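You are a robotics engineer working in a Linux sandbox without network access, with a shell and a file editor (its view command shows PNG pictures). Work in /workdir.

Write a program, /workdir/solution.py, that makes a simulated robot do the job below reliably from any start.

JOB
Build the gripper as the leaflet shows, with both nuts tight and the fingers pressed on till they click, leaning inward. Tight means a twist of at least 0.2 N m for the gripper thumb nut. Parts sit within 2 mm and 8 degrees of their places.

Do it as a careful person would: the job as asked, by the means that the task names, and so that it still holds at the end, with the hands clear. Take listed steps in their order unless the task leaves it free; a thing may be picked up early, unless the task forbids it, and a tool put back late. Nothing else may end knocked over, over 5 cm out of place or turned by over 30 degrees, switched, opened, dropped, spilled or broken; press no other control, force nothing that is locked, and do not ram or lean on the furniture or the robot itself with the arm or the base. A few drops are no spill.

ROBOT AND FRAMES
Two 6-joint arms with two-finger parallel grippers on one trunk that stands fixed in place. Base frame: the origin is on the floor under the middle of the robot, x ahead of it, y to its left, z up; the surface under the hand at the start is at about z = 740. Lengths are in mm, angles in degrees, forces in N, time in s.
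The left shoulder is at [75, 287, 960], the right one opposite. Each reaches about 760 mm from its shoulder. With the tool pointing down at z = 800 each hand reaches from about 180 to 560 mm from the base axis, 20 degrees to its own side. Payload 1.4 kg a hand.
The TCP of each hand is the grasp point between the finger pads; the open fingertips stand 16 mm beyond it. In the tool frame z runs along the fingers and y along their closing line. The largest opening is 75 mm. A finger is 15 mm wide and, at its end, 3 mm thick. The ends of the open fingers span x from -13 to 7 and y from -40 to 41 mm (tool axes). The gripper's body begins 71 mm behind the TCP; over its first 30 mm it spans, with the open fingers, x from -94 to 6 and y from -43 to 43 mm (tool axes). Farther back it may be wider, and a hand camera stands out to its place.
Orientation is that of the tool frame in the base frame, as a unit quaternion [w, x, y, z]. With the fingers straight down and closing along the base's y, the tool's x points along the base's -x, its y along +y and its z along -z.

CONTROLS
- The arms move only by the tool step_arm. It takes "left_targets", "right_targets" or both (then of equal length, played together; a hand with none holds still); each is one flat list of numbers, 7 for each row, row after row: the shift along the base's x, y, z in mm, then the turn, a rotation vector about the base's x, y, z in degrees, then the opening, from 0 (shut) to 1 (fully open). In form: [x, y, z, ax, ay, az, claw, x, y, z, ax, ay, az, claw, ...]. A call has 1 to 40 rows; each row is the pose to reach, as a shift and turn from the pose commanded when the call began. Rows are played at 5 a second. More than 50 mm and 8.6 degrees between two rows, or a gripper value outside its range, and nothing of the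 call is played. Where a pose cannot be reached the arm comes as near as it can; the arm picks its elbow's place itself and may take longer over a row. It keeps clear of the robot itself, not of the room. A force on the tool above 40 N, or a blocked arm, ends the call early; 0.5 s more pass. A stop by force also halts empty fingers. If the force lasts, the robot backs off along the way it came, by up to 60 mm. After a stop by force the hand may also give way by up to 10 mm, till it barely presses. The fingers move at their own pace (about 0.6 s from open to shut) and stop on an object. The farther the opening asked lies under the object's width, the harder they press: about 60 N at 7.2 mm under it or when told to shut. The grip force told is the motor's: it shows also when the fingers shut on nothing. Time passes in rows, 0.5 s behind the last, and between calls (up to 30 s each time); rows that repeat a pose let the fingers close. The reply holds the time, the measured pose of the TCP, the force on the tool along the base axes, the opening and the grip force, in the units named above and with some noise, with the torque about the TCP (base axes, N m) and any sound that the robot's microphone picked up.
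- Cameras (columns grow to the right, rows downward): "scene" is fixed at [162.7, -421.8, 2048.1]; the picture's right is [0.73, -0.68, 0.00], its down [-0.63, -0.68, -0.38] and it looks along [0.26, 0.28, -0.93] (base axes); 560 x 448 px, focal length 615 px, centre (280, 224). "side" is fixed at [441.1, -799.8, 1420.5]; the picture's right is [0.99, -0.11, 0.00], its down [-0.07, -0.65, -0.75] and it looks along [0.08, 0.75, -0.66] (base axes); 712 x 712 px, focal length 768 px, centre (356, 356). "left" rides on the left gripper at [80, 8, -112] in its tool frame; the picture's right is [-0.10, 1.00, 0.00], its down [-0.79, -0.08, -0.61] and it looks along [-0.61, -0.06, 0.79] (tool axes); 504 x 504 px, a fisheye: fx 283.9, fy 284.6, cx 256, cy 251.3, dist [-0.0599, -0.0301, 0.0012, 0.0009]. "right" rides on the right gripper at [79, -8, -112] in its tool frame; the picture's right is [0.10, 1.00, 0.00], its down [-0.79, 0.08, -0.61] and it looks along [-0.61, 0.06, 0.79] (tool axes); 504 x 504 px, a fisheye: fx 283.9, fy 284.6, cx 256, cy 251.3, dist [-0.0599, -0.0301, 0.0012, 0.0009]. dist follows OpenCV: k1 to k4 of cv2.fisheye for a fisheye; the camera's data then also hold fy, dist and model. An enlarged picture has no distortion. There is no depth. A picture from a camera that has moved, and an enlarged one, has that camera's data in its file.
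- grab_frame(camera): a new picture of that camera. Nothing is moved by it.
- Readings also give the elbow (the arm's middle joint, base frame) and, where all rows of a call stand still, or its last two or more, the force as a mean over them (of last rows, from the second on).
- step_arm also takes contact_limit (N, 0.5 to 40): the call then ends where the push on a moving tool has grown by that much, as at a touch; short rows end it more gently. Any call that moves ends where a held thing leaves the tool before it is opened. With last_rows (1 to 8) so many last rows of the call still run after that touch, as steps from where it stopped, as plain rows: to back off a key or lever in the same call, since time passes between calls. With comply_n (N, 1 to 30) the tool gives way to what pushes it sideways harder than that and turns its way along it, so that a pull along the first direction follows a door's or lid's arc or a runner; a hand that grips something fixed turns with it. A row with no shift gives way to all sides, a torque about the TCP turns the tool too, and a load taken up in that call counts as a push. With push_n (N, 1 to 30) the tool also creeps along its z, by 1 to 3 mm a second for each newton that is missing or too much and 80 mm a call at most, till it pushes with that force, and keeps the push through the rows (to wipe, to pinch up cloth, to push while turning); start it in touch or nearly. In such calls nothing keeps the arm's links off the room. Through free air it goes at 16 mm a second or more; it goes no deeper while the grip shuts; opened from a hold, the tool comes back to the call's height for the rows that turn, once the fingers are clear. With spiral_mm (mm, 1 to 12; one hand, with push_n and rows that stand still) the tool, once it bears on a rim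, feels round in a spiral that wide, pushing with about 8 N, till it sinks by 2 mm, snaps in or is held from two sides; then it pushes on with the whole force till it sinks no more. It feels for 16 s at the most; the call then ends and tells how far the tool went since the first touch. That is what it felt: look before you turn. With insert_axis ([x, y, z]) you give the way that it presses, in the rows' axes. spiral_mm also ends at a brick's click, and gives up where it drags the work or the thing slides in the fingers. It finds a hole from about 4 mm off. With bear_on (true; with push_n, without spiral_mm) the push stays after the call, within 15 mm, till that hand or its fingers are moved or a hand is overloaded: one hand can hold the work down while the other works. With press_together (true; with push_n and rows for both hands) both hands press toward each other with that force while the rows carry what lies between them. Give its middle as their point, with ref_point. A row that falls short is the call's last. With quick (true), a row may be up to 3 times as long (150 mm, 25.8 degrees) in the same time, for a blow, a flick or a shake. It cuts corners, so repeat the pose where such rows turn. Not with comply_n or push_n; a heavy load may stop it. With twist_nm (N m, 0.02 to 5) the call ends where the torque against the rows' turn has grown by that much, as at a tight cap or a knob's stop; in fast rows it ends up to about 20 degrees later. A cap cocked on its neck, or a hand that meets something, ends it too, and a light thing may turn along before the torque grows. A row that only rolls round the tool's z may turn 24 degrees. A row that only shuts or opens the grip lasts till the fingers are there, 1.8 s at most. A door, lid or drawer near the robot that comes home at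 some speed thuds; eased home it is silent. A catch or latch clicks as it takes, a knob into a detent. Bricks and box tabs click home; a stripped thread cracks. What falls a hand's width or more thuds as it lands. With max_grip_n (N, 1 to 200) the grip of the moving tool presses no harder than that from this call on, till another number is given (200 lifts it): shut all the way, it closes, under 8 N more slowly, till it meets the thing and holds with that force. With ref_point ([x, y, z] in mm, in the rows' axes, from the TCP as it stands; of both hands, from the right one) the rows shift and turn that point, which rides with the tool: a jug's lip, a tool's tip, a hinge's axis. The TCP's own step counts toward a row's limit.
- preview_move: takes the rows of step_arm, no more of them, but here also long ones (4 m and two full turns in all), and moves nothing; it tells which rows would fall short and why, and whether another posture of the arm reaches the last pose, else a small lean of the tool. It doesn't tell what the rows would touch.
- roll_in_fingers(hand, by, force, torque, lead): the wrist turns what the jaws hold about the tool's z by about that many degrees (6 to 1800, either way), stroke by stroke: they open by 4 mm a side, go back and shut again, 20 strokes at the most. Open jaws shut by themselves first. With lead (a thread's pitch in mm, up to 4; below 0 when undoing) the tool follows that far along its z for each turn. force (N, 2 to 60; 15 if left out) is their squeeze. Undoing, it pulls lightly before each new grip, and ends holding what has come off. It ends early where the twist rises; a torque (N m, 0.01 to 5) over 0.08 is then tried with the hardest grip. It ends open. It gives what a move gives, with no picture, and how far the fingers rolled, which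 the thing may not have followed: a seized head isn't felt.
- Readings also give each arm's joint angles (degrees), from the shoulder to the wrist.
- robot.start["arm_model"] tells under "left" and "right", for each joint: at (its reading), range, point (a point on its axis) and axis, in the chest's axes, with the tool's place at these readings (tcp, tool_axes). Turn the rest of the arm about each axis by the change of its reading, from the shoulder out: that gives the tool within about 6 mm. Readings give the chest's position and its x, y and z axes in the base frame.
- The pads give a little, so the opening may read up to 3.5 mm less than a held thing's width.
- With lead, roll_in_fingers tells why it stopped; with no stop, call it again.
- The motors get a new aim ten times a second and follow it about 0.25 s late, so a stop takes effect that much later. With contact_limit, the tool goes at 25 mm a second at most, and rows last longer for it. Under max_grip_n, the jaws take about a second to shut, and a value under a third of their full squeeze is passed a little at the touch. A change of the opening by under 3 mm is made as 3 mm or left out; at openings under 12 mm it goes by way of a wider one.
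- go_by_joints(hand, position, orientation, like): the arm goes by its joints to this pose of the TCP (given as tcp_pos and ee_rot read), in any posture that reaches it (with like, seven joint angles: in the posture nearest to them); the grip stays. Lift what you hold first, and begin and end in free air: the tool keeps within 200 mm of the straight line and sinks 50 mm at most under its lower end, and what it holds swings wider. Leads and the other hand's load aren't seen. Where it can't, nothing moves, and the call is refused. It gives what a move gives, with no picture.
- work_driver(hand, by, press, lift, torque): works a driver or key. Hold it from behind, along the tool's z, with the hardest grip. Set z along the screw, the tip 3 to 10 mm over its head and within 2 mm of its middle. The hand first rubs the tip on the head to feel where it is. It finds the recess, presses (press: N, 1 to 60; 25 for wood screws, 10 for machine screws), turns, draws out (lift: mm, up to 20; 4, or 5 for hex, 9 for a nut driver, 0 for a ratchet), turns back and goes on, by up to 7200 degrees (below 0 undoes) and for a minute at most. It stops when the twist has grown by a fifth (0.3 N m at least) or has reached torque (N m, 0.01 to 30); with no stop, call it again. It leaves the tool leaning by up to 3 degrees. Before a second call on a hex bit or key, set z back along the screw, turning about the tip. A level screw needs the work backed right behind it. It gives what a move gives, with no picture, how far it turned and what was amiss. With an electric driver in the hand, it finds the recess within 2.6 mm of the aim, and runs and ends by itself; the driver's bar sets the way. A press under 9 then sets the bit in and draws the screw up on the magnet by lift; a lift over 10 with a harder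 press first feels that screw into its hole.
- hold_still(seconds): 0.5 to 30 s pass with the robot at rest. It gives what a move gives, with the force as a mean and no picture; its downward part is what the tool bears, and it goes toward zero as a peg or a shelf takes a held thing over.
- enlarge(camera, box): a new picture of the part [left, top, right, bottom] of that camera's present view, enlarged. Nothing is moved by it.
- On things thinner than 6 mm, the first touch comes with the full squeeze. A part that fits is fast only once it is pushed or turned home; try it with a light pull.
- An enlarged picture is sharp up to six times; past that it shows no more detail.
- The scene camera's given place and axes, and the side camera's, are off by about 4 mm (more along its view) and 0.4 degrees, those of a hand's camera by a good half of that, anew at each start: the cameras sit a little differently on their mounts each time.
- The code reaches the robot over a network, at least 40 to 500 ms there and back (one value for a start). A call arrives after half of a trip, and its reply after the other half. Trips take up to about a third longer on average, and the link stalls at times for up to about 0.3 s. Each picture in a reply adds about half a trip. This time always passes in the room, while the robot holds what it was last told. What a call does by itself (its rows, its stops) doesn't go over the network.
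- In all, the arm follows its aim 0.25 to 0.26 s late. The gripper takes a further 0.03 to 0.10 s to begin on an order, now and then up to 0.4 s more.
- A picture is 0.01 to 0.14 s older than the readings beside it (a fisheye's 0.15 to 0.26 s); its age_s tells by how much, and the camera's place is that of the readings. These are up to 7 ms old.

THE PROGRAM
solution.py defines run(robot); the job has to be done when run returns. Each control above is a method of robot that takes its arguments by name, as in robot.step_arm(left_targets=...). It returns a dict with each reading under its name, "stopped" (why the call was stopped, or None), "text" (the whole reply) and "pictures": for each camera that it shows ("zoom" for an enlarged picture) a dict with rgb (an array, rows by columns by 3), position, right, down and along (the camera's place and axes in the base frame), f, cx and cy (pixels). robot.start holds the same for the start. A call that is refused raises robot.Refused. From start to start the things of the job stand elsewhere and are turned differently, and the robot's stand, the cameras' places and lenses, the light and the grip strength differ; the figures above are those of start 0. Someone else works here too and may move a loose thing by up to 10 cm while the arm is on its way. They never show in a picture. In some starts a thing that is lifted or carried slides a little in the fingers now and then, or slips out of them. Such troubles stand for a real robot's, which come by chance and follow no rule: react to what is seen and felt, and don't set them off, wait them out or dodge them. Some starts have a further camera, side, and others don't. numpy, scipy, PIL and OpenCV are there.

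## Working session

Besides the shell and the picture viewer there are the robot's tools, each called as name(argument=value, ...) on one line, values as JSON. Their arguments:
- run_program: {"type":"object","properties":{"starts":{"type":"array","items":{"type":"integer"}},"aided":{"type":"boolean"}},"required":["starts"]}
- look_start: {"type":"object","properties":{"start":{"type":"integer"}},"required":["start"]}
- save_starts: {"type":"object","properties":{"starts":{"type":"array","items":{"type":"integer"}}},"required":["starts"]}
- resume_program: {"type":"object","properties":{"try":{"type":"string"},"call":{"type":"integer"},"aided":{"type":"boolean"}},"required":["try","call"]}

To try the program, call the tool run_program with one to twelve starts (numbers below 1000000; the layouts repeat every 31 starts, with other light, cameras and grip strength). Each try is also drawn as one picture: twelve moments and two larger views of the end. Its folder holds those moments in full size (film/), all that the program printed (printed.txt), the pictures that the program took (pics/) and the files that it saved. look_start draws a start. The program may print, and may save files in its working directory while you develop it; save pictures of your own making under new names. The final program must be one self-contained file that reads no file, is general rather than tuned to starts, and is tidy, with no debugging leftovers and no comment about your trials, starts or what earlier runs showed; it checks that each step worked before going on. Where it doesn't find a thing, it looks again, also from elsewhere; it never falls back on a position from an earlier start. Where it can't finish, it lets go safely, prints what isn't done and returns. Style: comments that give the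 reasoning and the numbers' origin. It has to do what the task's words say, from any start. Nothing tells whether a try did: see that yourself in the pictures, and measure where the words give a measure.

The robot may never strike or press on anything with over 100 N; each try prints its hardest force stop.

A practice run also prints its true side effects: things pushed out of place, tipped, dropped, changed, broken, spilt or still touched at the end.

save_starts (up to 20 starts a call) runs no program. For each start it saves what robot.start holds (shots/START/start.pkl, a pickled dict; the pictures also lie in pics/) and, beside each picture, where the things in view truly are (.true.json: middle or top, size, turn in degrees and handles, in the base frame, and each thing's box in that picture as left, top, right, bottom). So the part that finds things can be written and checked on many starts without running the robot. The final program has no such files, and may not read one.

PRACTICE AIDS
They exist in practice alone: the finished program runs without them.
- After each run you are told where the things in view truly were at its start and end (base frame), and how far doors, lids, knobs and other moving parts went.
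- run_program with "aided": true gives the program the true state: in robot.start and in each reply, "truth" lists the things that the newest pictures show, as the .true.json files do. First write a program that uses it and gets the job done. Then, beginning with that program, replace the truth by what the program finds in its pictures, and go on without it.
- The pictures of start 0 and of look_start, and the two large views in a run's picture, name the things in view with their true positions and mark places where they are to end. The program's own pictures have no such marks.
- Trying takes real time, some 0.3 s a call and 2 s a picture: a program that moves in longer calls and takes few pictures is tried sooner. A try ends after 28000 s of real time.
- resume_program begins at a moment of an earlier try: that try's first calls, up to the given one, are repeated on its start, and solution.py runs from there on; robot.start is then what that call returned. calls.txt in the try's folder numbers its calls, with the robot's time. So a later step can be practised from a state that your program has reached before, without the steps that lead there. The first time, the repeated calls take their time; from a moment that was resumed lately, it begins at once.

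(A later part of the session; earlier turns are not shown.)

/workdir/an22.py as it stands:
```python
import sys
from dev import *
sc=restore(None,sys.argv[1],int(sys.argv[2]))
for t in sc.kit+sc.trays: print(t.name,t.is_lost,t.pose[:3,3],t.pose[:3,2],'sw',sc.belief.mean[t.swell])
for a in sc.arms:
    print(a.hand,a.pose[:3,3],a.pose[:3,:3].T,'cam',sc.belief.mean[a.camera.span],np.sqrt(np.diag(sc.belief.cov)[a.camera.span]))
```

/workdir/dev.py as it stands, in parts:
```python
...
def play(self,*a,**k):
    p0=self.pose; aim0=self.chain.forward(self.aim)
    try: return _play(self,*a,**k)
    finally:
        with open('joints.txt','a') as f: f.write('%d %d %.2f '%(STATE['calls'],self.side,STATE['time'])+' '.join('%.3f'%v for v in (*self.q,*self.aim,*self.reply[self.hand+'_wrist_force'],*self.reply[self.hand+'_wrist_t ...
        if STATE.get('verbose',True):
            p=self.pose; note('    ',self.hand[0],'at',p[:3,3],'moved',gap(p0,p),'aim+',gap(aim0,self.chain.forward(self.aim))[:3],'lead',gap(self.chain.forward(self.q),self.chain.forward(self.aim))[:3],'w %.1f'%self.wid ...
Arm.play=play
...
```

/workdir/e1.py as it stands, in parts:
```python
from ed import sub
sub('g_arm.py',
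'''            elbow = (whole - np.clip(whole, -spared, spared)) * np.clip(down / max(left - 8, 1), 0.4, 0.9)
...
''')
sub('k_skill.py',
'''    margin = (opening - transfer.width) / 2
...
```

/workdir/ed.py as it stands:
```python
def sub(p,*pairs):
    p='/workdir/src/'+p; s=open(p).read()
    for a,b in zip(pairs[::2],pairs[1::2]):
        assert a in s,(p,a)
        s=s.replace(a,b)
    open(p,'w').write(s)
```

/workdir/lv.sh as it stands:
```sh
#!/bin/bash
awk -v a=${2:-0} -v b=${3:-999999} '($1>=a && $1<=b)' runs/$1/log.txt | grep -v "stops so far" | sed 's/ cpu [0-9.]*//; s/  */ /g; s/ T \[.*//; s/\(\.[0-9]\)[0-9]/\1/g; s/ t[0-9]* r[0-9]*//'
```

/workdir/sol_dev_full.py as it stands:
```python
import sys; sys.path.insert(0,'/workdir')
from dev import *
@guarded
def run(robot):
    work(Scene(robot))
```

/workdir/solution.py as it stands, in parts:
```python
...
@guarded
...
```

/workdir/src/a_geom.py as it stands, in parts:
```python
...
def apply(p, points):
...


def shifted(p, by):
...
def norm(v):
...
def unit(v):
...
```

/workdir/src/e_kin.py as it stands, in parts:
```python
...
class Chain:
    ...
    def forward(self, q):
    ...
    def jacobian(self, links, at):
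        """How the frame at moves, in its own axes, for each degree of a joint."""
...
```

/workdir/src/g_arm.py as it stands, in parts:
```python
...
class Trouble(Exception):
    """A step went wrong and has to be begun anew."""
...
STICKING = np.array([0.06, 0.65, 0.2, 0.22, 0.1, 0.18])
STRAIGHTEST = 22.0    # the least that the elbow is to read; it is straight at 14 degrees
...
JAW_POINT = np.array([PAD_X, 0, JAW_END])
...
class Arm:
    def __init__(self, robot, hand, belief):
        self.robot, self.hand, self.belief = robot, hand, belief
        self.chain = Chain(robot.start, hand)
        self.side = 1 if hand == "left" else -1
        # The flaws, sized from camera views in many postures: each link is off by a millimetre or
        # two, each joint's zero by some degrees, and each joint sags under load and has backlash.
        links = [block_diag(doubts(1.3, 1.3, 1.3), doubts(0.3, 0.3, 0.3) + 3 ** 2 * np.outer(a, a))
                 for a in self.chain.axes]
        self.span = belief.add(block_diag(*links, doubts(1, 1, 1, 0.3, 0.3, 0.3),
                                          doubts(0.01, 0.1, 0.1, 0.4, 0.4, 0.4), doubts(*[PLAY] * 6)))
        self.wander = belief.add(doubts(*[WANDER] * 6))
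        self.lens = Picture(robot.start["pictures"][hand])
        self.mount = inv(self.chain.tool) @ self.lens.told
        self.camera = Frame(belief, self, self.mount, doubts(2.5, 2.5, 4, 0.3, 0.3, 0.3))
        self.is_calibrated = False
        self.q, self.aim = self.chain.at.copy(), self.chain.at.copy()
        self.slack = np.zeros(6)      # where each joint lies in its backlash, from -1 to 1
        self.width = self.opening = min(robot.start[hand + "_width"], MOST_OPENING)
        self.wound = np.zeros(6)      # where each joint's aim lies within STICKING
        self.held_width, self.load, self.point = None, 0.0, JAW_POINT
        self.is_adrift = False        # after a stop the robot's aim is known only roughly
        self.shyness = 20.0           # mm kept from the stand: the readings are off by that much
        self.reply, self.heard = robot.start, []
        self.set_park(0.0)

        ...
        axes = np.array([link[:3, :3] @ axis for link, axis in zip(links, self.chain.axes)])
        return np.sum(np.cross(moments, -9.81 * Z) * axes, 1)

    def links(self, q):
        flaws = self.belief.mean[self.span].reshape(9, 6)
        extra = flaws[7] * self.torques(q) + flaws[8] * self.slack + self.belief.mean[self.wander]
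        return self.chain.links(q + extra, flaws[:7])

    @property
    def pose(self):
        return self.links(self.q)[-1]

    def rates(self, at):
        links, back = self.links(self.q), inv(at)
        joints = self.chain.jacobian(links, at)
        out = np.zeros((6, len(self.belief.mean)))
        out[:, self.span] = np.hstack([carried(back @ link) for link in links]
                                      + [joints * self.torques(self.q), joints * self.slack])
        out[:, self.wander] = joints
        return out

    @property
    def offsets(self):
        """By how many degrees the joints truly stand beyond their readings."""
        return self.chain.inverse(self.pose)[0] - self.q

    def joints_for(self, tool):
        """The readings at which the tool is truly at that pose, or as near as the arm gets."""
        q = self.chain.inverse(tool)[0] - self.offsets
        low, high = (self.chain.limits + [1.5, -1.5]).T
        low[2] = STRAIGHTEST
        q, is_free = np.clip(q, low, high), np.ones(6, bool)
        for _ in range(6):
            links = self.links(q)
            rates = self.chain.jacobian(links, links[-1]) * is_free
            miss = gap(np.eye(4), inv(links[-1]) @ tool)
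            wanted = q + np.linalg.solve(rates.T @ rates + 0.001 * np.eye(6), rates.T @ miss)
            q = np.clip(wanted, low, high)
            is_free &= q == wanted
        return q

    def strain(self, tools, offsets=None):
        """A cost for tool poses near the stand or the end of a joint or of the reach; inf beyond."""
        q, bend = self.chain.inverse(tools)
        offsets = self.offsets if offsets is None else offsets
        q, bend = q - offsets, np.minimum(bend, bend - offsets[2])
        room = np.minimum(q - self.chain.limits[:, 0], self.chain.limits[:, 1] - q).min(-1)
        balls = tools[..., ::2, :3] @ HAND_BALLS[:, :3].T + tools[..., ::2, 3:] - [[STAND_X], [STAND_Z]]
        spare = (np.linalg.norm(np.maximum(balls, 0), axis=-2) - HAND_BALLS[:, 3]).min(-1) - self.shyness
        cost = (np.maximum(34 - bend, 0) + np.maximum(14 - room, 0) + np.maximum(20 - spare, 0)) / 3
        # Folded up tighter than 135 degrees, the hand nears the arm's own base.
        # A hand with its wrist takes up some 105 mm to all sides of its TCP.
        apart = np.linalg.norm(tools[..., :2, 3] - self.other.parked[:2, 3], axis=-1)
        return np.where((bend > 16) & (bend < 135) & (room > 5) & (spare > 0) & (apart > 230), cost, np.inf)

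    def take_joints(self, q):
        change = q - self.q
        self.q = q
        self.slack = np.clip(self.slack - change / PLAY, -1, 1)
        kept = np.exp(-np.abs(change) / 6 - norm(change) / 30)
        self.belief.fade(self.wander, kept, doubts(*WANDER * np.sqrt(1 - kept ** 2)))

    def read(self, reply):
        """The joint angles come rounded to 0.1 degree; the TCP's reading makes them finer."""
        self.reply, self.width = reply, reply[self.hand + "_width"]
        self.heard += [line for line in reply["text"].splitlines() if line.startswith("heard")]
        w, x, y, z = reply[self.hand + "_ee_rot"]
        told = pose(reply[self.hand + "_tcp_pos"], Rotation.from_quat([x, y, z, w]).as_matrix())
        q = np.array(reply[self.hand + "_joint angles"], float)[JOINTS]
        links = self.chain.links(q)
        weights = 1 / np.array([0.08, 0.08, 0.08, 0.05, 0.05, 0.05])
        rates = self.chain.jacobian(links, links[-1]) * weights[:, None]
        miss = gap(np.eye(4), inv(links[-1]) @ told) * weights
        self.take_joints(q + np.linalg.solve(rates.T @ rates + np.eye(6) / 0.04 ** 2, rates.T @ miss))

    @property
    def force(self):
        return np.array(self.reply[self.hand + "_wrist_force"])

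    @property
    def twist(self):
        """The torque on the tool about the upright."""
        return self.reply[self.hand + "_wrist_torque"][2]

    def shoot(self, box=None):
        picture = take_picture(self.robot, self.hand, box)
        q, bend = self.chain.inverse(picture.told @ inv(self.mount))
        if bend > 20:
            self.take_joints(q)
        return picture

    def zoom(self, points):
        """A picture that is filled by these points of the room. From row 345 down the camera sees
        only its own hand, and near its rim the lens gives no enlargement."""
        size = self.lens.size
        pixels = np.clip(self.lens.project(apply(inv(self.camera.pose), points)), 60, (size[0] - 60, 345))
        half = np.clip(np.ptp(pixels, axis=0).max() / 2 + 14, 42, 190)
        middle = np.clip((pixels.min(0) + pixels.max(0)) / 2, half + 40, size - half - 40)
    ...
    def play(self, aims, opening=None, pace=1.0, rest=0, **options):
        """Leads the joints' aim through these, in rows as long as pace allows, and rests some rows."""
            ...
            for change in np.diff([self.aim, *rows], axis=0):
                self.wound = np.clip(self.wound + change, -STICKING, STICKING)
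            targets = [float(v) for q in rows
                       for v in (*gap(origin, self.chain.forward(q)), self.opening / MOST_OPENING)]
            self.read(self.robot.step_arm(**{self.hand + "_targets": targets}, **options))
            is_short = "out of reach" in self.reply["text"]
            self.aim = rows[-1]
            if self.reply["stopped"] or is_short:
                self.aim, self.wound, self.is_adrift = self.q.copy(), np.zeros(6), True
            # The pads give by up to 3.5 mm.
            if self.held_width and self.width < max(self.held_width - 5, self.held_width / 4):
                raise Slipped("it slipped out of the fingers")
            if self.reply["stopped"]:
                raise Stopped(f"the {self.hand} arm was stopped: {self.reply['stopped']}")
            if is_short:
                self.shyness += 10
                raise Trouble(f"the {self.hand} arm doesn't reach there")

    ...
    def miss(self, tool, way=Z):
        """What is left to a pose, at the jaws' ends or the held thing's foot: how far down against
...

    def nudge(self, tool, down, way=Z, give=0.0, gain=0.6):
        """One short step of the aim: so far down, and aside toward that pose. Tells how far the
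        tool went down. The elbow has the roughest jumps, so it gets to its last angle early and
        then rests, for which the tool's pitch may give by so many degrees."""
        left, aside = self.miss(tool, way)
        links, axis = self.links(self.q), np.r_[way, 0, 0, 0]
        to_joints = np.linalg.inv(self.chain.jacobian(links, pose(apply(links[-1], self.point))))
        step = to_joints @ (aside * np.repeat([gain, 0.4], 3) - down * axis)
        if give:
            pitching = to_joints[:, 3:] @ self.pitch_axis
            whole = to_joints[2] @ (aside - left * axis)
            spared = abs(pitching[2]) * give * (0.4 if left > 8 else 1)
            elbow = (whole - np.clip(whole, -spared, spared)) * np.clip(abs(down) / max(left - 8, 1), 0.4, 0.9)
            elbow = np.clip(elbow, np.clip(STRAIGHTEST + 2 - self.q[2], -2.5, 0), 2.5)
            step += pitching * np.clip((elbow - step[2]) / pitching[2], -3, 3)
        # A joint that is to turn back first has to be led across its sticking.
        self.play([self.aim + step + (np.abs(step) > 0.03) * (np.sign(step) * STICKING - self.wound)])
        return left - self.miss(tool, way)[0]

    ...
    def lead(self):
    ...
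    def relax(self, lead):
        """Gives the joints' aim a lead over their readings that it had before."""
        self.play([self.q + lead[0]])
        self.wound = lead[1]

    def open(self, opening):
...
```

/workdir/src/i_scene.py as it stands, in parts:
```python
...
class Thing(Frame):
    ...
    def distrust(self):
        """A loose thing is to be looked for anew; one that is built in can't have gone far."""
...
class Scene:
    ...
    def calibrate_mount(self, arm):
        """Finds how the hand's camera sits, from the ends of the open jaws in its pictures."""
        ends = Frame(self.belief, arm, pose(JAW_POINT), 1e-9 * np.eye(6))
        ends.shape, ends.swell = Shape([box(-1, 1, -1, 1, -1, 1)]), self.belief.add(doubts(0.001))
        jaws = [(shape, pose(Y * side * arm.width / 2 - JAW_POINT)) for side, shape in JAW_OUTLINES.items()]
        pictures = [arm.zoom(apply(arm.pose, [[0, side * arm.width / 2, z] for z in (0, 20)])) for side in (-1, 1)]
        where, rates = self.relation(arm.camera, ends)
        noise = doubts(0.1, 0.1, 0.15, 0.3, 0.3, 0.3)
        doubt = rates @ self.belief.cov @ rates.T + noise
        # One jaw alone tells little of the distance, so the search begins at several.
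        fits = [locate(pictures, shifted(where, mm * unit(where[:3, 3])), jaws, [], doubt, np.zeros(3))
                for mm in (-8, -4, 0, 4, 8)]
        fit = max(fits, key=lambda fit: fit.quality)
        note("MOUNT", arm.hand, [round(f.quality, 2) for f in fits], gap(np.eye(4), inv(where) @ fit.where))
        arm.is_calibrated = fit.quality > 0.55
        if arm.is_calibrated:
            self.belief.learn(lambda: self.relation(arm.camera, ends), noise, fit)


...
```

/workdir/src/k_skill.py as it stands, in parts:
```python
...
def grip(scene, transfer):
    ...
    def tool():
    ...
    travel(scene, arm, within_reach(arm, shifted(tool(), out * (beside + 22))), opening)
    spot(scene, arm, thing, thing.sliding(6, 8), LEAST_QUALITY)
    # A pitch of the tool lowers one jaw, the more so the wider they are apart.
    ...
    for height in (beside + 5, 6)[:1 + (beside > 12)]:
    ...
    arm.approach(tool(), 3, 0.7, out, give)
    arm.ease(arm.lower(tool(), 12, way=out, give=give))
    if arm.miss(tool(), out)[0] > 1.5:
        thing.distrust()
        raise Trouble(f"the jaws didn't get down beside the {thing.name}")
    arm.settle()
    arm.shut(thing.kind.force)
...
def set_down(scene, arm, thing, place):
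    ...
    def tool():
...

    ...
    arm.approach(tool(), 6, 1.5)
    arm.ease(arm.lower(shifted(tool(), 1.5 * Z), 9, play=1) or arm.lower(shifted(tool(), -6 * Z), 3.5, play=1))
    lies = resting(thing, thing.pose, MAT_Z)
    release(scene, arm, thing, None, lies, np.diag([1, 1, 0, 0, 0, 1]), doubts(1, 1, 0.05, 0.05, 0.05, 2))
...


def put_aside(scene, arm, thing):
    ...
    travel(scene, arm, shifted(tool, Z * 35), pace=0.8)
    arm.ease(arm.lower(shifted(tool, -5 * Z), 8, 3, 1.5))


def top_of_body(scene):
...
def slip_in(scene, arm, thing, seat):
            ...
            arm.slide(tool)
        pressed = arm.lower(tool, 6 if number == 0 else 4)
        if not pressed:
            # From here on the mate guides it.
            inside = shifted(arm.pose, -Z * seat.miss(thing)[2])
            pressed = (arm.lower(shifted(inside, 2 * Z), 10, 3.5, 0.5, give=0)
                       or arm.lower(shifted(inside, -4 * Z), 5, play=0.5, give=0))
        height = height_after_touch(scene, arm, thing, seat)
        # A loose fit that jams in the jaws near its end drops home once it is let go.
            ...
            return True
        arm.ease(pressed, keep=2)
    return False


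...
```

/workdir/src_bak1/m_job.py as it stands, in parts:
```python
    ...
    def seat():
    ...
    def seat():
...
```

```bash
cd /workdir; sed -i 's/fit.quality > 0.55/fit.quality > 0.62/' src/i_scene.py; python an22.py 028_start1002 91 | tail -6; grep PLAN runs/028_start1002/log.txt | cut -c1-120; ./lv.sh 028_start1002 55 92 | cut -c1-160
```

```text
left [235.76 449.84 988.33] [[-0.76 -0.65 -0.  ]
 [-0.65  0.76  0.01]
 [-0.    0.01 -1.  ]] cam [-0.12 -3.55  2.84 -0.48 -0.25  0.13] [0.37 0.36 0.33 0.15 0.14 0.11]
right [518.85  -8.92 773.39] [[ 0.71 -0.7   0.01]
 [-0.69 -0.71 -0.13]
 [ 0.1   0.08 -0.99]] cam [ 0.1  -1.7   2.66  0.4  -0.58  0.05] [0.34 0.34 0.34 0.14 0.13 0.11]
42 t54 r69 PLAN body right cost 5.31 width 58.00 goal 1 tilt 7.01 7.00
117 t122 r141 PLAN body right cost 5.31 width 58.00 goal 1 tilt 7.03 7.00
197 t200 r212 PLAN body left cost 5.20 width 58.00 goal 1 tilt 20.02 20.00
248 t260 r258 PLAN servo left cost 4.65 width 20.00 goal 0 tilt 0.03 0.02
329 t337 r326 PLAN spacer left cost 1.76 width 16.00 goal 8 tilt 0.00 0.03
402 t410 r395 PLAN spacer left cost 1.76 width 16.00 goal 0 tilt 0.01 0.05
470 t482 r461 PLAN frame left cost 18.45 width 6.60 goal None tilt 7.04 7.00
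513 t539 r508 PLAN frame left cost 0.02 width 58.00 goal 0 tilt 0.01 0.09
596 t622 r609 PLAN pinion left cost 0.06 width 26.50 goal 3 tilt 0.00 0.30
664 t690 r675 PLAN slider left cost 0.05 width 12.00 goal 0 tilt 0.04 0.22
727 t755 r734 PLAN slider left cost 0.03 width 12.00 goal 0 tilt 0.04 0.12
788 t816 r809 PLAN cover right cost 26.25 width 21.50 goal None tilt 7.01 7.00
835 t877 r889 PLAN cover right cost 0.93 width 58.00 goal 1 tilt 0.01 0.15
889 t923 r953 PLAN cover right cost 0.93 width 58.00 goal 1 tilt 0.02 0.09
942 t973 r1022 PLAN cover right cost 0.94 width 58.00 goal 1 tilt 0.03 0.09
1000 t1027 r1087 PLAN cover right cost 0.95 width 58.00 goal 1 tilt 0.03 0.12
1052 t1077 r1144 PLAN cover right cost 0.96 width 58.00 goal 1 tilt 0.04 0.15
1106 t1128 r1197 PLAN cover right cost 0.96 width 58.00 goal 1 tilt 0.04 0.18
55 r at [513.3 -12.6 804.6] moved [-5.2 -2.9 -7.8 -0.9 1.5 0.3] aim+ [-3.4 -2.7 -8.3] lead [-1.9 -2.1 -7.5] w 75.0 F [-11.7 -8.6 0.2]
56 r at [515.9 -10.7 794.8] moved [2.6 1.8 -9.7 0.2 -0.2 -0.0] aim+ [2.9 1.7 -7.5] lead [-0.1 -1.4 -5.6] w 75.0 F [4.6 2.6 0.7]
57 r at [515.6 -9.5 788.7] moved [-0.3 1.2 -6.0 0.0 0.1 0.1] aim+ [0.5 0.0 -7.9] lead [-0.4 -0.5 -7.3] w 75.0 F [-2.9 -1.9 1.6]
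58 r at [517.2 -8.7 781.2] moved [1.6 0.8 -7.5 0.1 -0.1 -0.0] aim+ [2.9 0.4 -5.9] lead [1.1 -1.4 -5.8] w 75.0 F [-8.8 -6.5 0.7]
59 r at [516.5 -9.2 777.2] moved [-0.6 -0.5 -3.9 -0.2 0.2 0.0] aim+ [0.2 -0.7 -4.3] lead [1.9 -1.7 -6.3] w 75.0 F [-3.3 -1.5 0.1]
60 r at [515.5 -9.9 774.8] moved [-1.0 -0.7 -2.4 -0.3 0.4 0.0] aim+ [-0.7 -1.5 -2.3] lead [0.7 -2.9 -6.7] w 75.0 F [-9.9 -6.2 1.6]
61 r at [519.0 -7.4 775.7] moved [3.5 2.5 0.9 0.4 -0.6 -0.0] aim+ [2.7 1.0 0.3] lead [0.7 -3.5 -7.1] w 75.0 F [-1.0 -0.3 1.5]
62 r at [517.9 -8.4 774.9] moved [-1.1 -1.0 -0.7 -0.2 0.3 0.0] aim+ [-2.2 -2.7 -0.4] lead [-1.5 -5.3 -7.0] w 75.0 F [-9.8 -7.2 0.7]
63 m24 body +0 q 0.7 n 272 d [-1.2 1.5 -0.8 0.3 0.3 0.1] sd [0.1 0.1 0.3] sw -0.3%
64 r at [520.8 -8.7 777.2] moved [1.4 1.6 1.3 0.6 -0.5 -0.0] aim+ [-0.8 2.6 -2.8] lead [-2.2 -3.1 -9.8] w 75.0 F [-3.8 -2.6 3.0]
65 r at [520.2 -9.1 777.0] moved [-0.6 -0.4 -0.1 -0.1 0.1 0.0] aim+ [-3.3 -1.8 -3.7] lead [-4.8 -5.9 -13.6] w 75.0 F [1.8 0.7 2.5]
66 r at [520.4 -8.5 776.5] moved [0.2 0.6 -0.5 0.1 -0.0 0.0] aim+ [-1.5 -0.4 -3.5] lead [-6.9 -5.6 -16.6] w 75.0 F [-2.1 -0.8 4.0]
67 r at [520.0 -8.8 776.3] moved [-0.3 -0.3 -0.1 -0.0 0.1 -0.0] aim+ [-1.7 -0.9 -2.8] lead [-8.4 -6.7 -19.5] w 75.0 F [-1.4 -1.5 3.3]
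68 r at [517.7 -11.1 774.5] moved [-2.3 -2.3 -1.8 -0.6 0.6 -0.0] aim+ [-1.4 -0.7 -2.9] lead [-9.5 -7.7 -22.0] w 75.0 F [-2.9 -2.0 4.7]
69 r at [517.7 -11.0 774.2] moved [-0.0 0.1 -0.2 0.0 0.0 0.0] aim+ [1.3 1.9 -1.7] lead [-8.1 -5.8 -23.5] w 75.0 F [-6.2 -4.5 5.3]
70 r at [517.9 -11.0 774.2] moved [0.2 -0.0 0.0 -0.1 0.0 -0.0] aim+ [-0.0 0.6 -1.8] lead [-8.5 -5.1 -25.4] w 75.0 F [-1.8 0.1 6.6]
71 r at [518.0 -11.0 774.1] moved [0.0 0.0 -0.1 -0.0 -0.0 0.0] aim+ [-0.1 0.6 -1.9] lead [-8.1 -5.4 -27.2] w 75.0 F [-5.9 -5.5 6.8]
72 r at [518.2 -11.1 774.0] moved [0.2 -0.1 -0.1 -0.0 -0.0 -0.0] aim+ [-0.2 0.6 -1.8] lead [-8.6 -4.4 -28.9] w 75.0 F [-6.1 -4.5 6.9]
73 r at [517.7 -10.6 773.8] moved [-0.5 0.5 -0.2 -0.0 0.0 0.0] aim+ [-0.3 0.8 -1.6] lead [-8.0 -4.7 -30.2] w 75.0 F [-6.9 -4.2 7.5]
74 r at [518.6 -9.9 774.2] moved [0.8 0.7 0.4 -0.0 -0.4 -0.3] aim+ [-0.0 0.5 -1.6] lead [-8.3 -4.4 -32.2] w 75.0 F [2.3 0.6 7.7]
75 r at [519.3 -9.2 774.1] moved [0.7 0.7 -0.0 -0.0 -0.3 0.0] aim+ [-0.6 0.0 -1.8] lead [-8.8 -4.4 -33.6] w 75.0 F [1.6 2.9 9.7]
76 r at [519.3 -8.8 774.3] moved [-0.0 0.3 0.1 0.0 0.0 0.1] aim+ [-2.5 -1.5 -1.5] lead [-11.7 -5.3 -35.2] w 75.0 F [1.2 0.5 8.9]
77 r at [517.3 -10.2 773.1] moved [-1.9 -1.3 -1.2 -0.3 0.5 -0.0] aim+ [-0.5 -1.3 -1.4] lead [-12.5 -5.8 -36.2] w 75.0 F [-6.7 -3.9 9.5]
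78 r at [517.6 -10.3 773.2] moved [0.3 -0.0 0.0 -0.0 -0.0 -0.1] aim+ [1.6 1.4 -0.8] lead [-10.9 -4.8 -37.0] w 75.0 F [-1.8 -1.7 9.6]
79 r at [518.0 -9.5 773.2] moved [0.4 0.8 0.0 0.2 -0.0 0.0] aim+ [-0.0 0.3 -1.1] lead [-11.2 -4.1 -38.0] w 75.0 F [-1.8 -1.3 10.6]
80 r at [518.0 -9.7 773.0] moved [-0.0 -0.2 -0.1 -0.0 0.0 0.0] aim+ [-0.2 -0.1 -1.1] lead [-11.7 -4.2 -39.2] w 75.0 F [0.6 1.8 10.8]
81 r at [518.0 -9.7 772.9] moved [0.0 0.0 -0.1 0.0 -0.0 -0.0] aim+ [-0.2 0.0 -1.0] lead [-11.8 -4.2 -40.1] w 75.0 F [-0.7 0.2 11.5]
82 r at [518.2 -9.6 772.8] moved [0.1 0.1 -0.0 0.0 -0.0 -0.0] aim+ [-0.2 0.0 -1.4] lead [-11.9 -4.6 -41.5] w 75.0 F [0.7 0.8 12.0]
83 r at [518.1 -9.6 772.8] moved [-0.0 -0.0 0.0 -0.0 0.0 0.0] aim+ [-0.3 -0.0 -1.4] lead [-12.2 -4.5 -43.0] w 75.0 F [1.1 1.8 12.6]
84 r at [517.4 -9.8 772.5] moved [-0.7 -0.2 -0.3 -0.1 0.3 -0.0] aim+ [-0.3 -0.0 -1.4] lead [-12.4 -4.6 -44.2] w 75.0 F [-2.8 -0.6 11.4]
85 r at [517.5 -9.8 772.3] moved [0.0 0.0 -0.1 0.0 -0.0 0.0] aim+ [0.1 0.1 -1.4] lead [-12.3 -4.5 -45.5] w 75.0 F [-4.5 -3.1 12.0]
86 r at [518.1 -9.3 772.4] moved [0.6 0.4 0.1 0.1 -0.1 0.0] aim+ [0.1 0.1 -1.4] lead [-12.5 -4.3 -47.0] w 75.0 F [1.5 1.9 12.5]
87 r at [518.1 -9.3 772.3] moved [0.0 -0.0 -0.1 0.0 -0.0 -0.0] aim+ [-0.2 -0.1 -1.4] lead [-12.6 -4.5 -48.3] w 75.0 F [-2.0 -1.1 14.0]
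88 r at [518.2 -9.2 772.2] moved [0.0 0.0 -0.0 0.0 -0.0 -0.0] aim+ [-0.2 -0.1 -1.4] lead [-12.9 -4.7 -49.6] w 75.0 F [-2.4 0.2 13.6]
89 r at [518.1 -9.4 772.3] moved [-0.1 -0.1 0.1 -0.0 0.0 -0.0] aim+ [-0.3 -0.2 -1.4] lead [-13.1 -4.9 -51.2] w 75.0 F [-2.7 -1.2 14.6]
90 r at [518.9 -8.7 772.6] moved [0.8 0.6 0.2 0.1 -0.2 0.0] aim+ [-0.2 -0.1 -1.4] lead [-13.4 -5.1 -52.6] w 75.0 F [-1.9 -0.3 14.8]
91 r at [518.8 -8.9 773.3] moved [-0.1 -0.2 0.7 -0.0 0.0 0.0] aim+ [1.0 0.6 12.0] lead [-12.6 -4.2 -41.3] w 75.0 F [-1.7 0.1 12.4]
91 TROUBLE the jaws didn't get down beside the body
91 CHECKPOINT 91 trouble
92 r at [518.9 -8.8 773.2] moved [0.0 0.0 -0.1 0.0 -0.0 -0.0] aim+ [0.0 0.0 0.0] lead [-12.6 -4.3 -41.2] w 75.0 F [-1.6 -0.4 11.4]
```

```bash
cd /workdir; ./lv.sh 028_start1002 830 875 | cut -c1-160
```

```text
830 r at [305.9 -310.1 763.5] moved [3.7 0.0 0.5 0.1 -0.8 -0.2] aim+ [0.0 0.0 0.0] lead [-2.7 0.7 -4.1] w 38.1 F [0.3 0.1 -0.6]
831 r at [301.6 -308.9 765.7] moved [-4.3 1.1 2.2 0.3 0.9 0.2] aim+ [2.3 -0.8 9.2] lead [2.0 -1.4 3.0] w 38.1 F [1.7 0.3 -3.1]
832 r at [303.2 -309.2 773.3] moved [1.6 -0.2 7.6 -0.1 -0.7 0.0] aim+ [1.6 -1.2 7.9] lead [2.1 -1.1 3.3] w 38.1 F [-1.6 1.7 -0.6]
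833 r at [304.6 -310.0 780.6] moved [1.4 -0.7 7.2 -0.1 -0.7 -0.0] aim+ [0.2 -1.2 8.2] lead [0.6 -1.5 4.1] w 38.1 F [1.7 0.5 -2.4]
834 r at [300.1 -310.6 792.1] moved [-4.5 -0.5 11.5 0.1 0.7 -0.1] aim+ [-1.2 -1.7 12.0] lead [3.8 -2.3 4.6] w 38.1 F [-0.7 0.5 -2.0]
835 m190 cover +0 q 0.7 n 317 d [0.9 -0.3 0.9 -0.0 -0.2 -0.4] sd [0.1 0.1 0.2] sw 0.2%
835 PLAN cover right cost 0.9 width 58.0 goal 1 tilt 0.0 0.1
836 r at [303.3 -278.2 784.5] moved [2.5 32.9 -6.8 -2.7 3.9 -0.2] aim+ [0.0 37.4 -12.3] lead [1.4 -0.8 -0.2] w 74.2 F [-3.5 -0.7 0.3]
837 m191 cover +0 q 0.7 n 317 d [-0.4 1.3 -0.3 0.0 0.0 0.0] sd [0.1 0.1 0.2] sw 0.2%
838 r at [303.1 -278.9 777.1] moved [2.2 -0.6 -7.7 -0.4 -0.0 0.0] aim+ [-0.2 0.1 -9.3] lead [0.9 -0.9 -1.6] w 74.2 F [2.4 -0.8 0.1]
839 r at [306.3 -278.8 772.2] moved [3.1 0.0 -4.9 -0.0 -0.5 0.0] aim+ [-0.3 0.5 -6.9] lead [-2.4 -0.6 -3.6] w 74.2 F [0.7 -0.6 2.6]
840 r at [301.6 -278.4 766.8] moved [-4.6 0.4 -5.3 0.0 1.3 0.0] aim+ [-2.1 0.4 -3.8] lead [0.2 -0.6 -2.0] w 74.2 F [-1.6 -0.3 1.4]
841 m192 cover +0 q 0.7 n 316 d [1.8 -0.1 0.0 -0.0 -0.2 0.0] sd [0.1 0.1 0.1] sw 0.2%
842 r at [303.5 -277.2 763.1] moved [4.2 -0.2 -3.4 -0.0 -0.7 0.3] aim+ [1.7 -1.0 -4.4] lead [-1.7 -0.9 -2.6] w 74.2 F [0.0 -0.1 1.8]
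843 r at [303.5 -277.6 762.1] moved [-0.0 -0.4 -1.0 0.0 -0.0 -0.0] aim+ [-0.5 -0.2 -2.3] lead [-2.3 -0.7 -4.0] w 74.2 F [-2.0 0.5 3.5]
844 r at [303.7 -277.9 761.8] moved [0.2 -0.3 -0.2 0.0 -0.0 -0.0] aim+ [-0.5 -0.0 -1.7] lead [-3.0 -0.4 -5.5] w 74.2 F [-2.5 0.3 5.2]
845 r at [303.8 -278.1 761.7] moved [0.0 -0.1 -0.0 -0.0 -0.0 -0.0] aim+ [-0.6 0.1 -1.4] lead [-3.7 -0.8 -6.8] w 74.2 F [-2.6 -0.6 7.1]
846 r at [303.3 -278.1 761.8] moved [-0.5 -0.0 0.0 0.0 0.4 -0.1] aim+ [-0.5 0.8 -1.2] lead [-3.9 -0.6 -8.0] w 74.2 F [-4.3 -0.6 7.8]
847 r at [303.5 -278.2 761.5] moved [0.2 -0.0 -0.3 -0.0 -0.1 -0.0] aim+ [-0.3 0.2 -1.5] lead [-4.4 -0.3 -9.3] w 73.9 F [-3.7 -1.5 10.3]
848 r at [303.5 -278.2 761.5] moved [0.0 -0.0 0.0 0.0 0.0 0.0] aim+ [-0.5 0.2 -1.1] lead [-4.9 -0.1 -10.5] w 73.9 F [-4.3 -1.9 11.9]
849 r at [303.5 -278.0 761.4] moved [0.0 0.2 -0.1 0.0 -0.0 0.0] aim+ [-0.5 0.2 -1.2] lead [-5.4 0.0 -11.5] w 73.9 F [-2.2 -1.5 13.5]
850 r at [303.1 -277.1 761.4] moved [-0.4 0.8 -0.0 0.2 0.1 0.2] aim+ [-0.5 0.1 -1.0] lead [-5.8 0.2 -12.5] w 73.9 F [-3.8 -1.6 13.5]
851 r at [303.2 -277.0 761.3] moved [0.0 0.1 -0.0 0.2 0.2 0.0] aim+ [-0.4 -1.0 -1.0] lead [-6.3 -0.5 -13.5] w 73.9 F [-6.2 -2.3 15.7]
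852 r at [303.1 -276.9 761.4] moved [-0.0 0.0 0.0 0.0 0.0 0.0] aim+ [-0.2 -0.5 -0.9] lead [-6.5 -1.0 -14.5] w 73.9 F [-4.2 -1.5 14.6]
853 r at [303.1 -277.1 761.1] moved [0.0 -0.1 -0.2 0.1 -0.0 -0.0] aim+ [-0.2 -0.5 -0.9] lead [-6.7 -1.4 -15.2] w 73.9 F [-6.4 -1.8 15.1]
854 r at [303.3 -277.0 761.1] moved [0.1 0.0 -0.0 0.0 0.0 -0.0] aim+ [-0.0 0.1 -0.7] lead [-6.8 -1.3 -15.8] w 73.9 F [-4.5 -2.3 16.1]
855 r at [303.2 -277.3 761.2] moved [-0.0 -0.3 0.1 -0.1 0.3 -0.2] aim+ [-0.2 -0.5 -0.6] lead [-7.1 -1.9 -16.6] w 73.9 F [-5.0 -2.6 16.8]
856 r at [303.2 -277.4 761.2] moved [0.0 -0.0 -0.0 0.0 -0.0 0.1] aim+ [-0.2 -0.3 -0.9] lead [-7.3 -2.2 -17.5] w 73.9 F [-3.9 -3.4 17.5]
857 r at [303.4 -277.4 761.0] moved [0.1 -0.0 -0.1 -0.0 -0.0 0.0] aim+ [-0.2 -0.2 -1.5] lead [-7.7 -2.4 -18.9] w 73.9 F [-4.8 -3.0 18.4]
858 r at [303.6 -277.4 760.8] moved [0.1 -0.0 -0.2 -0.0 0.0 0.0] aim+ [-0.4 -0.2 -1.5] lead [-8.2 -2.6 -20.1] w 73.9 F [-6.4 -3.6 20.9]
859 r at [303.7 -277.4 760.7] moved [0.1 -0.0 -0.1 -0.0 -0.0 -0.0] aim+ [-0.5 -0.2 -1.5] lead [-8.8 -2.9 -21.5] w 73.6 F [-6.4 -3.6 23.8]
860 r at [303.5 -277.4 760.8] moved [-0.1 0.0 0.1 0.0 0.3 -0.0] aim+ [-0.5 -0.2 -1.5] lead [-9.4 -3.2 -23.1] w 73.6 F [-5.2 -4.3 23.6]
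861 r at [303.6 -277.4 760.6] moved [0.1 -0.0 -0.2 -0.0 -0.0 0.0] aim+ [-0.4 -0.2 -1.4] lead [-9.8 -3.4 -24.4] w 73.6 F [-5.5 -4.9 26.4]
862 r at [303.7 -277.3 760.5] moved [0.0 0.1 -0.1 0.0 0.0 0.0] aim+ [-0.5 -0.2 -1.4] lead [-10.4 -3.7 -25.7] w 73.6 F [-5.4 -5.4 28.2]
863 r at [303.6 -277.6 760.2] moved [-0.1 -0.2 -0.2 -0.0 0.0 -0.1] aim+ [-0.5 -0.3 -1.4] lead [-10.7 -4.6 -27.0] w 73.4 F [-6.6 -6.6 28.7]
864 r at [302.6 -277.7 758.8] moved [-1.0 -0.0 -1.4 -0.0 0.3 0.0] aim+ [-0.4 -0.1 -1.4] lead [-10.2 -4.5 -27.0] w 73.4 F [-8.0 -6.6 28.8]
865 r at [302.1 -277.8 758.5] moved [-0.4 -0.1 -0.3 -0.0 0.3 -0.0] aim+ [0.1 -0.0 -1.4] lead [-9.7 -4.5 -28.1] w 73.4 F [-5.7 -6.1 29.8]
866 r at [301.9 -277.7 758.0] moved [-0.1 0.0 -0.5 0.0 0.1 -0.0] aim+ [0.4 -0.0 -1.4] lead [-9.0 -4.6 -29.0] w 73.4 F [-6.2 -7.3 31.1]
867 r at [302.1 -278.1 758.0] moved [0.1 -0.3 0.0 -0.1 0.1 -0.0] aim+ [0.5 -0.0 -1.4] lead [-8.6 -4.8 -30.5] w 73.4 F [-7.5 -6.4 33.9]
868 r at [302.3 -278.0 757.8] moved [0.2 0.0 -0.1 0.0 -0.0 0.0] aim+ [0.4 0.1 -1.3] lead [-8.2 -4.7 -31.7] w 73.4 F [-5.1 -7.7 32.9]
869 r at [302.3 -278.0 757.8] moved [0.0 0.0 0.0 0.0 0.0 0.0] aim+ [0.3 0.1 -1.3] lead [-7.9 -4.6 -33.0] w 73.4 F [-5.3 -7.1 34.9]
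870 r at [301.9 -278.0 757.1] moved [-0.3 -0.0 -0.6 -0.0 -0.1 -0.0] aim+ [0.3 0.1 -1.3] lead [-7.3 -4.5 -34.1] w 73.4 F [-4.1 -7.9 36.2]
871 r at [302.2 -278.1 757.6] moved [0.2 -0.1 0.4 -0.0 -0.1 0.0] aim+ [5.0 -0.2 4.5] lead [-3.1 -4.5 -30.6] w 73.4 F [-5.3 -7.9 32.1]
872 STOP stopped in row 1 (right hand): the force on the tool passed its limit at 40 N (the readings are from after the stop); the commanded pose is now the mea
872 r at [305.0 -273.8 762.6] moved [2.8 4.2 5.0 1.5 -0.4 0.1] aim+ [5.9 8.5 35.5] lead [0.0 0.0 0.0] w 59.1 F [-1.9 0.1 2.4]
872 TROUBLE the right arm was stopped: stopped in row 1 (right hand): the force on the tool passed its limit at 40 N (the readings are from after the stop); the
872 CHECKPOINT 872 trouble
873 r at [310.8 -273.3 762.2] moved [5.8 0.5 -0.4 0.0 -1.3 -0.2] aim+ [0.0 0.0 0.0] lead [-5.1 -0.9 0.4] w 71.1 F [1.0 -0.3 3.3]
874 r at [308.8 -273.6 762.6] moved [-2.0 -0.3 0.4 -0.1 0.2 0.1] aim+ [1.2 -0.1 6.8] lead [-2.7 0.2 6.5] w 71.1 F [0.5 1.6 -0.6]
875 r at [309.2 -275.3 771.5] moved [0.4 -1.7 8.8 -0.6 -0.5 -0.0] aim+ [0.6 0.0 9.7] lead [-2.6 1.2 7.3] w 71.1 F [4.1 -0.2 -2.3]
```

```bash
cd /workdir; python - <<'EOF'
from ed import sub
s=open('src/g_arm.py').read()
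i,j=s.index('    def nudge(self'),s.index('    @property\n    def lead')
s=s[:i]+'''    @property
    def height(self):
        return apply(self.chain.forward(self.q), self.point)[2]

    def nudge(self, tool, down, way=Z, give=0.0, gain=0.6):
        """One short step of the aim: so far down, and aside toward that pose. The elbow has the
        roughest jumps, so it gets to its last angle early and then rests, for which the tool's
        pitch may give by so many degrees.

        Force readings drown in the joints' friction, so a touch is told by the aim running ahead:
        pressed counts by how many mm (0.3 to 1.3 N each) since the tool last went down freely."""
        left, aside = self.miss(tool, way)
        links, axis = self.links(self.q), np.r_[way, 0, 0, 0]
        to_joints = np.linalg.inv(self.chain.jacobian(links, pose(apply(links[-1], self.point))))
        step = to_joints @ (aside * np.repeat([gain, min(gain, 0.4)], 3) - down * axis)
        if give:
            pitching = to_joints[:, 3:] @ self.pitch_axis
            whole = to_joints[2] @ (aside - left * axis)
            spared = abs(pitching[2]) * give * (0.4 if left > 8 else 1)
            elbow = (whole - np.clip(whole, -spared, spared)) * np.clip(abs(down) / max(left - 8, 1), 0.4, 0.9)
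            elbow = np.clip(elbow, np.clip(STRAIGHTEST + 2 - self.q[2], -2.5, 0), 2.5)
            step += pitching * np.clip((elbow - step[2]) / pitching[2], -3, 3)
        pressed, free, deepest = self.pressed, self.free, min(self.deepest, self.height)
        # A joint that is to turn back first has to be led across its sticking.
        self.play([self.aim + step + (np.abs(step) > 0.03) * (np.sign(step) * STICKING - self.wound)])
        pressed += down - 2 * max(deepest - self.height, 0)
        if pressed > 0:
            self.pressed, self.free, self.deepest = pressed, free, min(deepest, self.height)

    @property
    def gain(self):
        """A tool that bears on something doesn't follow sideways, and would jump once it is freed."""
        return 0.6 * np.clip(1.5 - self.pressed / 6, 0, 1)

    def approach(self, tool, height, within, way=Z, give=1.0):
        """Down through free air to that height over a pose, steering by the readings. It keeps
        higher while it is off."""
        idle = 0
        for _ in range(30):
            left, aside = self.miss(tool, way)
            left, turn = left - height, np.cross(aside[3:], self.pitch_axis)
            off = max(norm(aside[:3]), 0.7 * norm(turn))
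            if left < 1.0 and (off < within or idle >= 4 and off < within + 1.5):
                return
            if self.pressed > 18 or idle > 12:
                break
            idle += left < 1.0
            down = np.clip(min(0.6 * left + 0.6, left - 0.5 * (off - within)), 0, 8 if self.pressed < 6 else 2.5)
            self.nudge(tool, down, way, give, max(self.gain, 0.3))
        self.ease()
        raise Trouble(f"something is in the {self.hand} hand's way")

    def lower(self, tool, patience, step=1.5, play=0.0, way=Z, give=1.0):
        """Goes down to a pose in short steps, or till the tool is pressed on something by patience
        mm, and tells if it is. It doesn't steer against misses smaller than play."""
        while self.pressed < patience:
            left, aside = self.miss(tool, way)
            if left < 0.5:
                return False
            gain = self.gain * max(0.0, 1 - play / max(norm(aside[:3]), 1e-9))
            self.nudge(tool, min(step, max(1.5, 0.5 * left)), way, give, gain)
        return True

    def slide(self, tool):
        """Pushes the tool, which bears lightly on something, sideways till it sinks or has passed
        over that pose. If it is held sideways, the push is taken back."""
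        top, first = self.miss(tool)
        for _ in range(7):
            left, aside = self.miss(tool)
            if left < top - 1 or aside[:2] @ unit(first[:2]) < 0.25:
                return
            self.nudge(shifted(tool, Z * left), 0.3, give=1.5, gain=1.4 / norm(aside[:3]))
        self.ease(2)

    def ease(self, keep=0.0):
        """Takes back the push that has built up, but for keep mm."""
        if self.pressed > keep:
            free = self.free
            self.relax((free[0] + self.joints_for(shifted(self.pose, -Z * keep)) - self.q, free[1]))
            self.pressed, self.free = keep, free

'''+s[j:]
open('src/g_arm.py','w').write(s)
sub('g_arm.py','''                self.aim, self.wound, self.is_adrift = self.q.copy(), np.zeros(6), True
''','''                self.aim, self.wound, self.is_adrift = self.q.copy(), np.zeros(6), True
            self.pressed, self.free, self.deepest = 0.0, self.lead, np.inf
''','''        self.held_width, self.load, self.point = None, 0.0, JAW_POINT
        self.is_adrift''','''        self.pressed, self.free, self.deepest = 0.0, self.lead, np.inf
        self.held_width, self.load, self.point = None, 0.0, JAW_POINT
        self.is_adrift''',
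'''        self.wound = lead[1]
''','''        self.wound, self.free = lead[1], lead
''')
sub('k_skill.py','''    arm.ease(arm.lower(tool(), 12, way=out, give=give))
    if arm.miss(tool(), out)[0] > 1.5:
        thing.distrust()
        raise Trouble(f"the jaws didn't get down beside the {thing.name}")
''','''    if arm.lower(tool(), 11, way=out, give=give):
        is_short = arm.miss(tool(), out)[0] > 1.5
        arm.ease()
        if is_short:
            thing.distrust()
            raise Trouble(f"the jaws didn't get down beside the {thing.name}")
''',
'''    arm.ease(arm.lower(shifted(tool(), 1.5 * Z), 9, play=1) or arm.lower(shifted(tool(), -6 * Z), 3.5, play=1))
''','''    if not arm.lower(shifted(tool(), 1.5 * Z), 9, play=1):
        arm.lower(shifted(tool(), -6 * Z), 4.5, play=1)
    arm.ease()
''',
'''    arm.ease(arm.lower(shifted(tool, -5 * Z), 8, 3, 1.5))
''','''    arm.lower(shifted(tool, -5 * Z), 8, 3, 1.5)
    arm.ease()
''',
'''        pressed = arm.lower(tool, 6 if number == 0 else 4)
        if not pressed:
            # From here on the mate guides it.
            inside = shifted(arm.pose, -Z * seat.miss(thing)[2])
            pressed = (arm.lower(shifted(inside, 2 * Z), 10, 3.5, 0.5, give=0)
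                       or arm.lower(shifted(inside, -4 * Z), 5, play=0.5, give=0))
''','''        if not arm.lower(tool, 6.5):
            # From here on the mate guides it.
            inside = shifted(arm.pose, -Z * seat.miss(thing)[2])
            if not arm.lower(shifted(inside, 2 * Z), 10, 3.5, 0.5, give=0):
                arm.lower(shifted(inside, -4 * Z), 5, play=0.5, give=0)
''','''        arm.ease(pressed, keep=2)
''','''        arm.ease(keep=2)
''')
sub('../dev.py',"'w %.1f'%self.width,","'p %.1f'%p_before,'w %.1f'%self.width,","    p0=self.pose; aim0","    p_before=self.pressed; p0=self.pose; aim0")
EOF
python -c "import dev" && cp sol_dev_full.py solution.py
```

```text
(no output)
```

run_program(starts=[996,1002])

```text
start 996: the program ran to its end; ended at 4023 s after 4969 calls; force stops 0; side effects: none; picture: runs/030_start996/film.png
truly, at the start (base frame, mm): gripper body middle [548.0, -17.0, 784.0], turned 56.0 degrees; servo motor middle [548.0, 176.0, 770.0], turned -91.0 degrees; guide frame middle [622.0, 239.0, 752.0], turned -91.0 degrees; brass pinion middle [540.0, 276.0, 749.0], turned 36.0 degrees; slotted cover middle [622.0, -245.0, 755.0], turned -90.0 degrees; brass spacer middle [551.0, 321.0, 750.0], turned -91.0 degrees; toothed slider middle [484.0, 263.0, 759.0], turned -91.0 degrees; rubber fingertip middle [533.0, -139.0, 757.0], turned 116.0 degrees; brass spacer middle [483.0, 322.0, 750.0], turned -91.0 degrees; toothed slider middle [482.0, 175.0, 759.0], turned -91.0 degrees; rubber fingertip middle [440.0, -187.0, 757.0], turned 145.0 degrees; gripper thumb nut middle [538.0, -284.0, 751.0], turned 84.0 degrees; gripper finger middle [524.0, -192.0, 754.0], turned -123.0 degrees; gripper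 thumb nut middle [477.0, -320.0, 751.0], turned -90.0 degrees; gripper finger middle [477.0, -177.0, 772.0], turned -90.0 degrees; gripper finger tray middle [550.0, -245.0, 746.0], turned -90.0 degrees
truly, at the end (base frame, mm): gripper body middle [322.0, 3.0, 784.0], turned 90.0 degrees; servo motor middle [322.0, -7.0, 782.0], turned 90.0 degrees; guide frame middle [322.0, 4.0, 801.0], turned -90.0 degrees; brass pinion middle [322.0, 3.0, 803.0], turned 126.0 degrees; slotted cover middle [348.0, -144.0, 763.0], turned -91.0 degrees; brass spacer middle [322.0, 70.0, 786.0], turned 136.0 degrees; toothed slider middle [294.0, 5.0, 813.0], turned 90.0 degrees; rubber fingertip middle [533.0, -139.0, 757.0], turned 116.0 degrees; brass spacer middle [321.0, -62.0, 786.0], turned 168.0 degrees; toothed slider middle [329.0, 2.0, 814.0], turned -90.0 degrees; rubber fingertip middle [440.0, -187.0, 757.0], turned 145.0 degrees; gripper thumb nut middle [538.0, -284.0, 751.0], turned 84.0 degrees; gripper finger middle [524.0, -192.0, 754.0], turned -123.0 degrees; gripper thumb nut middle [477.0, -320.0, 751.0], turned -90.0 degrees; gripper finger middle [477.0, -177.0, 772.0], turned -90.0 degrees; gripper drive tray middle [554.0, 241.0, 746.0], turned -91.0 degrees
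something is in the left hand's way
the slider doesn't go in
the slider doesn't go in
the slider doesn't go in
the cover doesn't go in
the cover doesn't go in
the cover doesn't go in
the cover doesn't go in
the cover doesn't go in
the cover doesn't go in
Not done: cover 1, nut 1, nut 2, finger 1, finger 2, tip 1, tip 2, centring the sliders
calls 4969 real 7399 cpu 188

start 1002: the program ran to its end; ended at 2468 s after 2325 calls; force stops 0; side effects: none; picture: runs/030_start1002/film.png
truly, at the start (base frame, mm): gripper body middle [514.0, 0.0, 784.0], turned -44.0 degrees; servo motor middle [545.0, 180.0, 770.0], turned -90.0 degrees; guide frame middle [618.0, 245.0, 752.0], turned -90.0 degrees; brass pinion middle [532.0, 271.0, 749.0], turned 134.0 degrees; slotted cover middle [622.0, -245.0, 755.0], turned -90.0 degrees; brass spacer middle [545.0, 325.0, 750.0], turned -90.0 degrees; toothed slider middle [479.0, 266.0, 759.0], turned -90.0 degrees; rubber fingertip middle [535.0, -213.0, 757.0], turned 10.0 degrees; brass spacer middle [477.0, 325.0, 750.0], turned -90.0 degrees; toothed slider middle [489.0, 185.0, 759.0], turned 99.0 degrees; rubber fingertip middle [441.0, -147.0, 757.0], turned -75.0 degrees; gripper thumb nut middle [558.0, -302.0, 751.0], turned -133.0 degrees; gripper finger middle [545.0, -177.0, 772.0], turned -90.0 degrees; gripper thumb nut middle [498.0, -293.0, 751.0], turned 166.0 degrees; gripper finger middle [477.0, -177.0, 772.0], turned -90.0 degrees; gripper drive tray middle [550.0, 245.0, 746.0], turned -90.0 degrees
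truly, at the end (base frame, mm): gripper body middle [312.0, 9.0, 784.0], turned -102.0 degrees; servo motor middle [314.0, 19.0, 782.0], turned -102.0 degrees; guide frame middle [312.0, 9.0, 801.0], turned -102.0 degrees; brass pinion middle [312.0, 9.0, 803.0], turned 54.0 degrees; slotted cover middle [312.0, 9.0, 812.0], turned 78.0 degrees; brass spacer middle [326.0, 74.0, 786.0], turned -152.0 degrees; toothed slider middle [319.0, 4.0, 814.0], turned -102.0 degrees; rubber fingertip middle [316.0, 27.0, 865.0], turned 77.0 degrees; brass spacer middle [298.0, -55.0, 786.0], turned -132.0 degrees; toothed slider middle [306.0, 15.0, 814.0], turned 77.0 degrees; rubber fingertip middle [309.0, -8.0, 865.0], turned 77.0 degrees; gripper thumb nut middle [326.0, 74.0, 822.0], turned -111.0 degrees; gripper finger middle [317.0, 32.0, 844.0], turned 77.0 degrees; gripper thumb nut middle [298.0, -55.0, 822.0], turned -88.0 degrees; gripper finger middle [308.0, -14.0, 844.0], turned -102.0 degrees; gripper finger tray middle [550.0, -245.0, 746.0], turned -90.0 degrees
the jaws shut to 60.5 mm on the body
the jaws shut to 60.8 mm on the body
the jaws shut to 60.8 mm on the body
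the jaws shut to 60.8 mm on the body
the tip doesn't go in
The gripper is built.
calls 2325 real 4225 cpu 118
```

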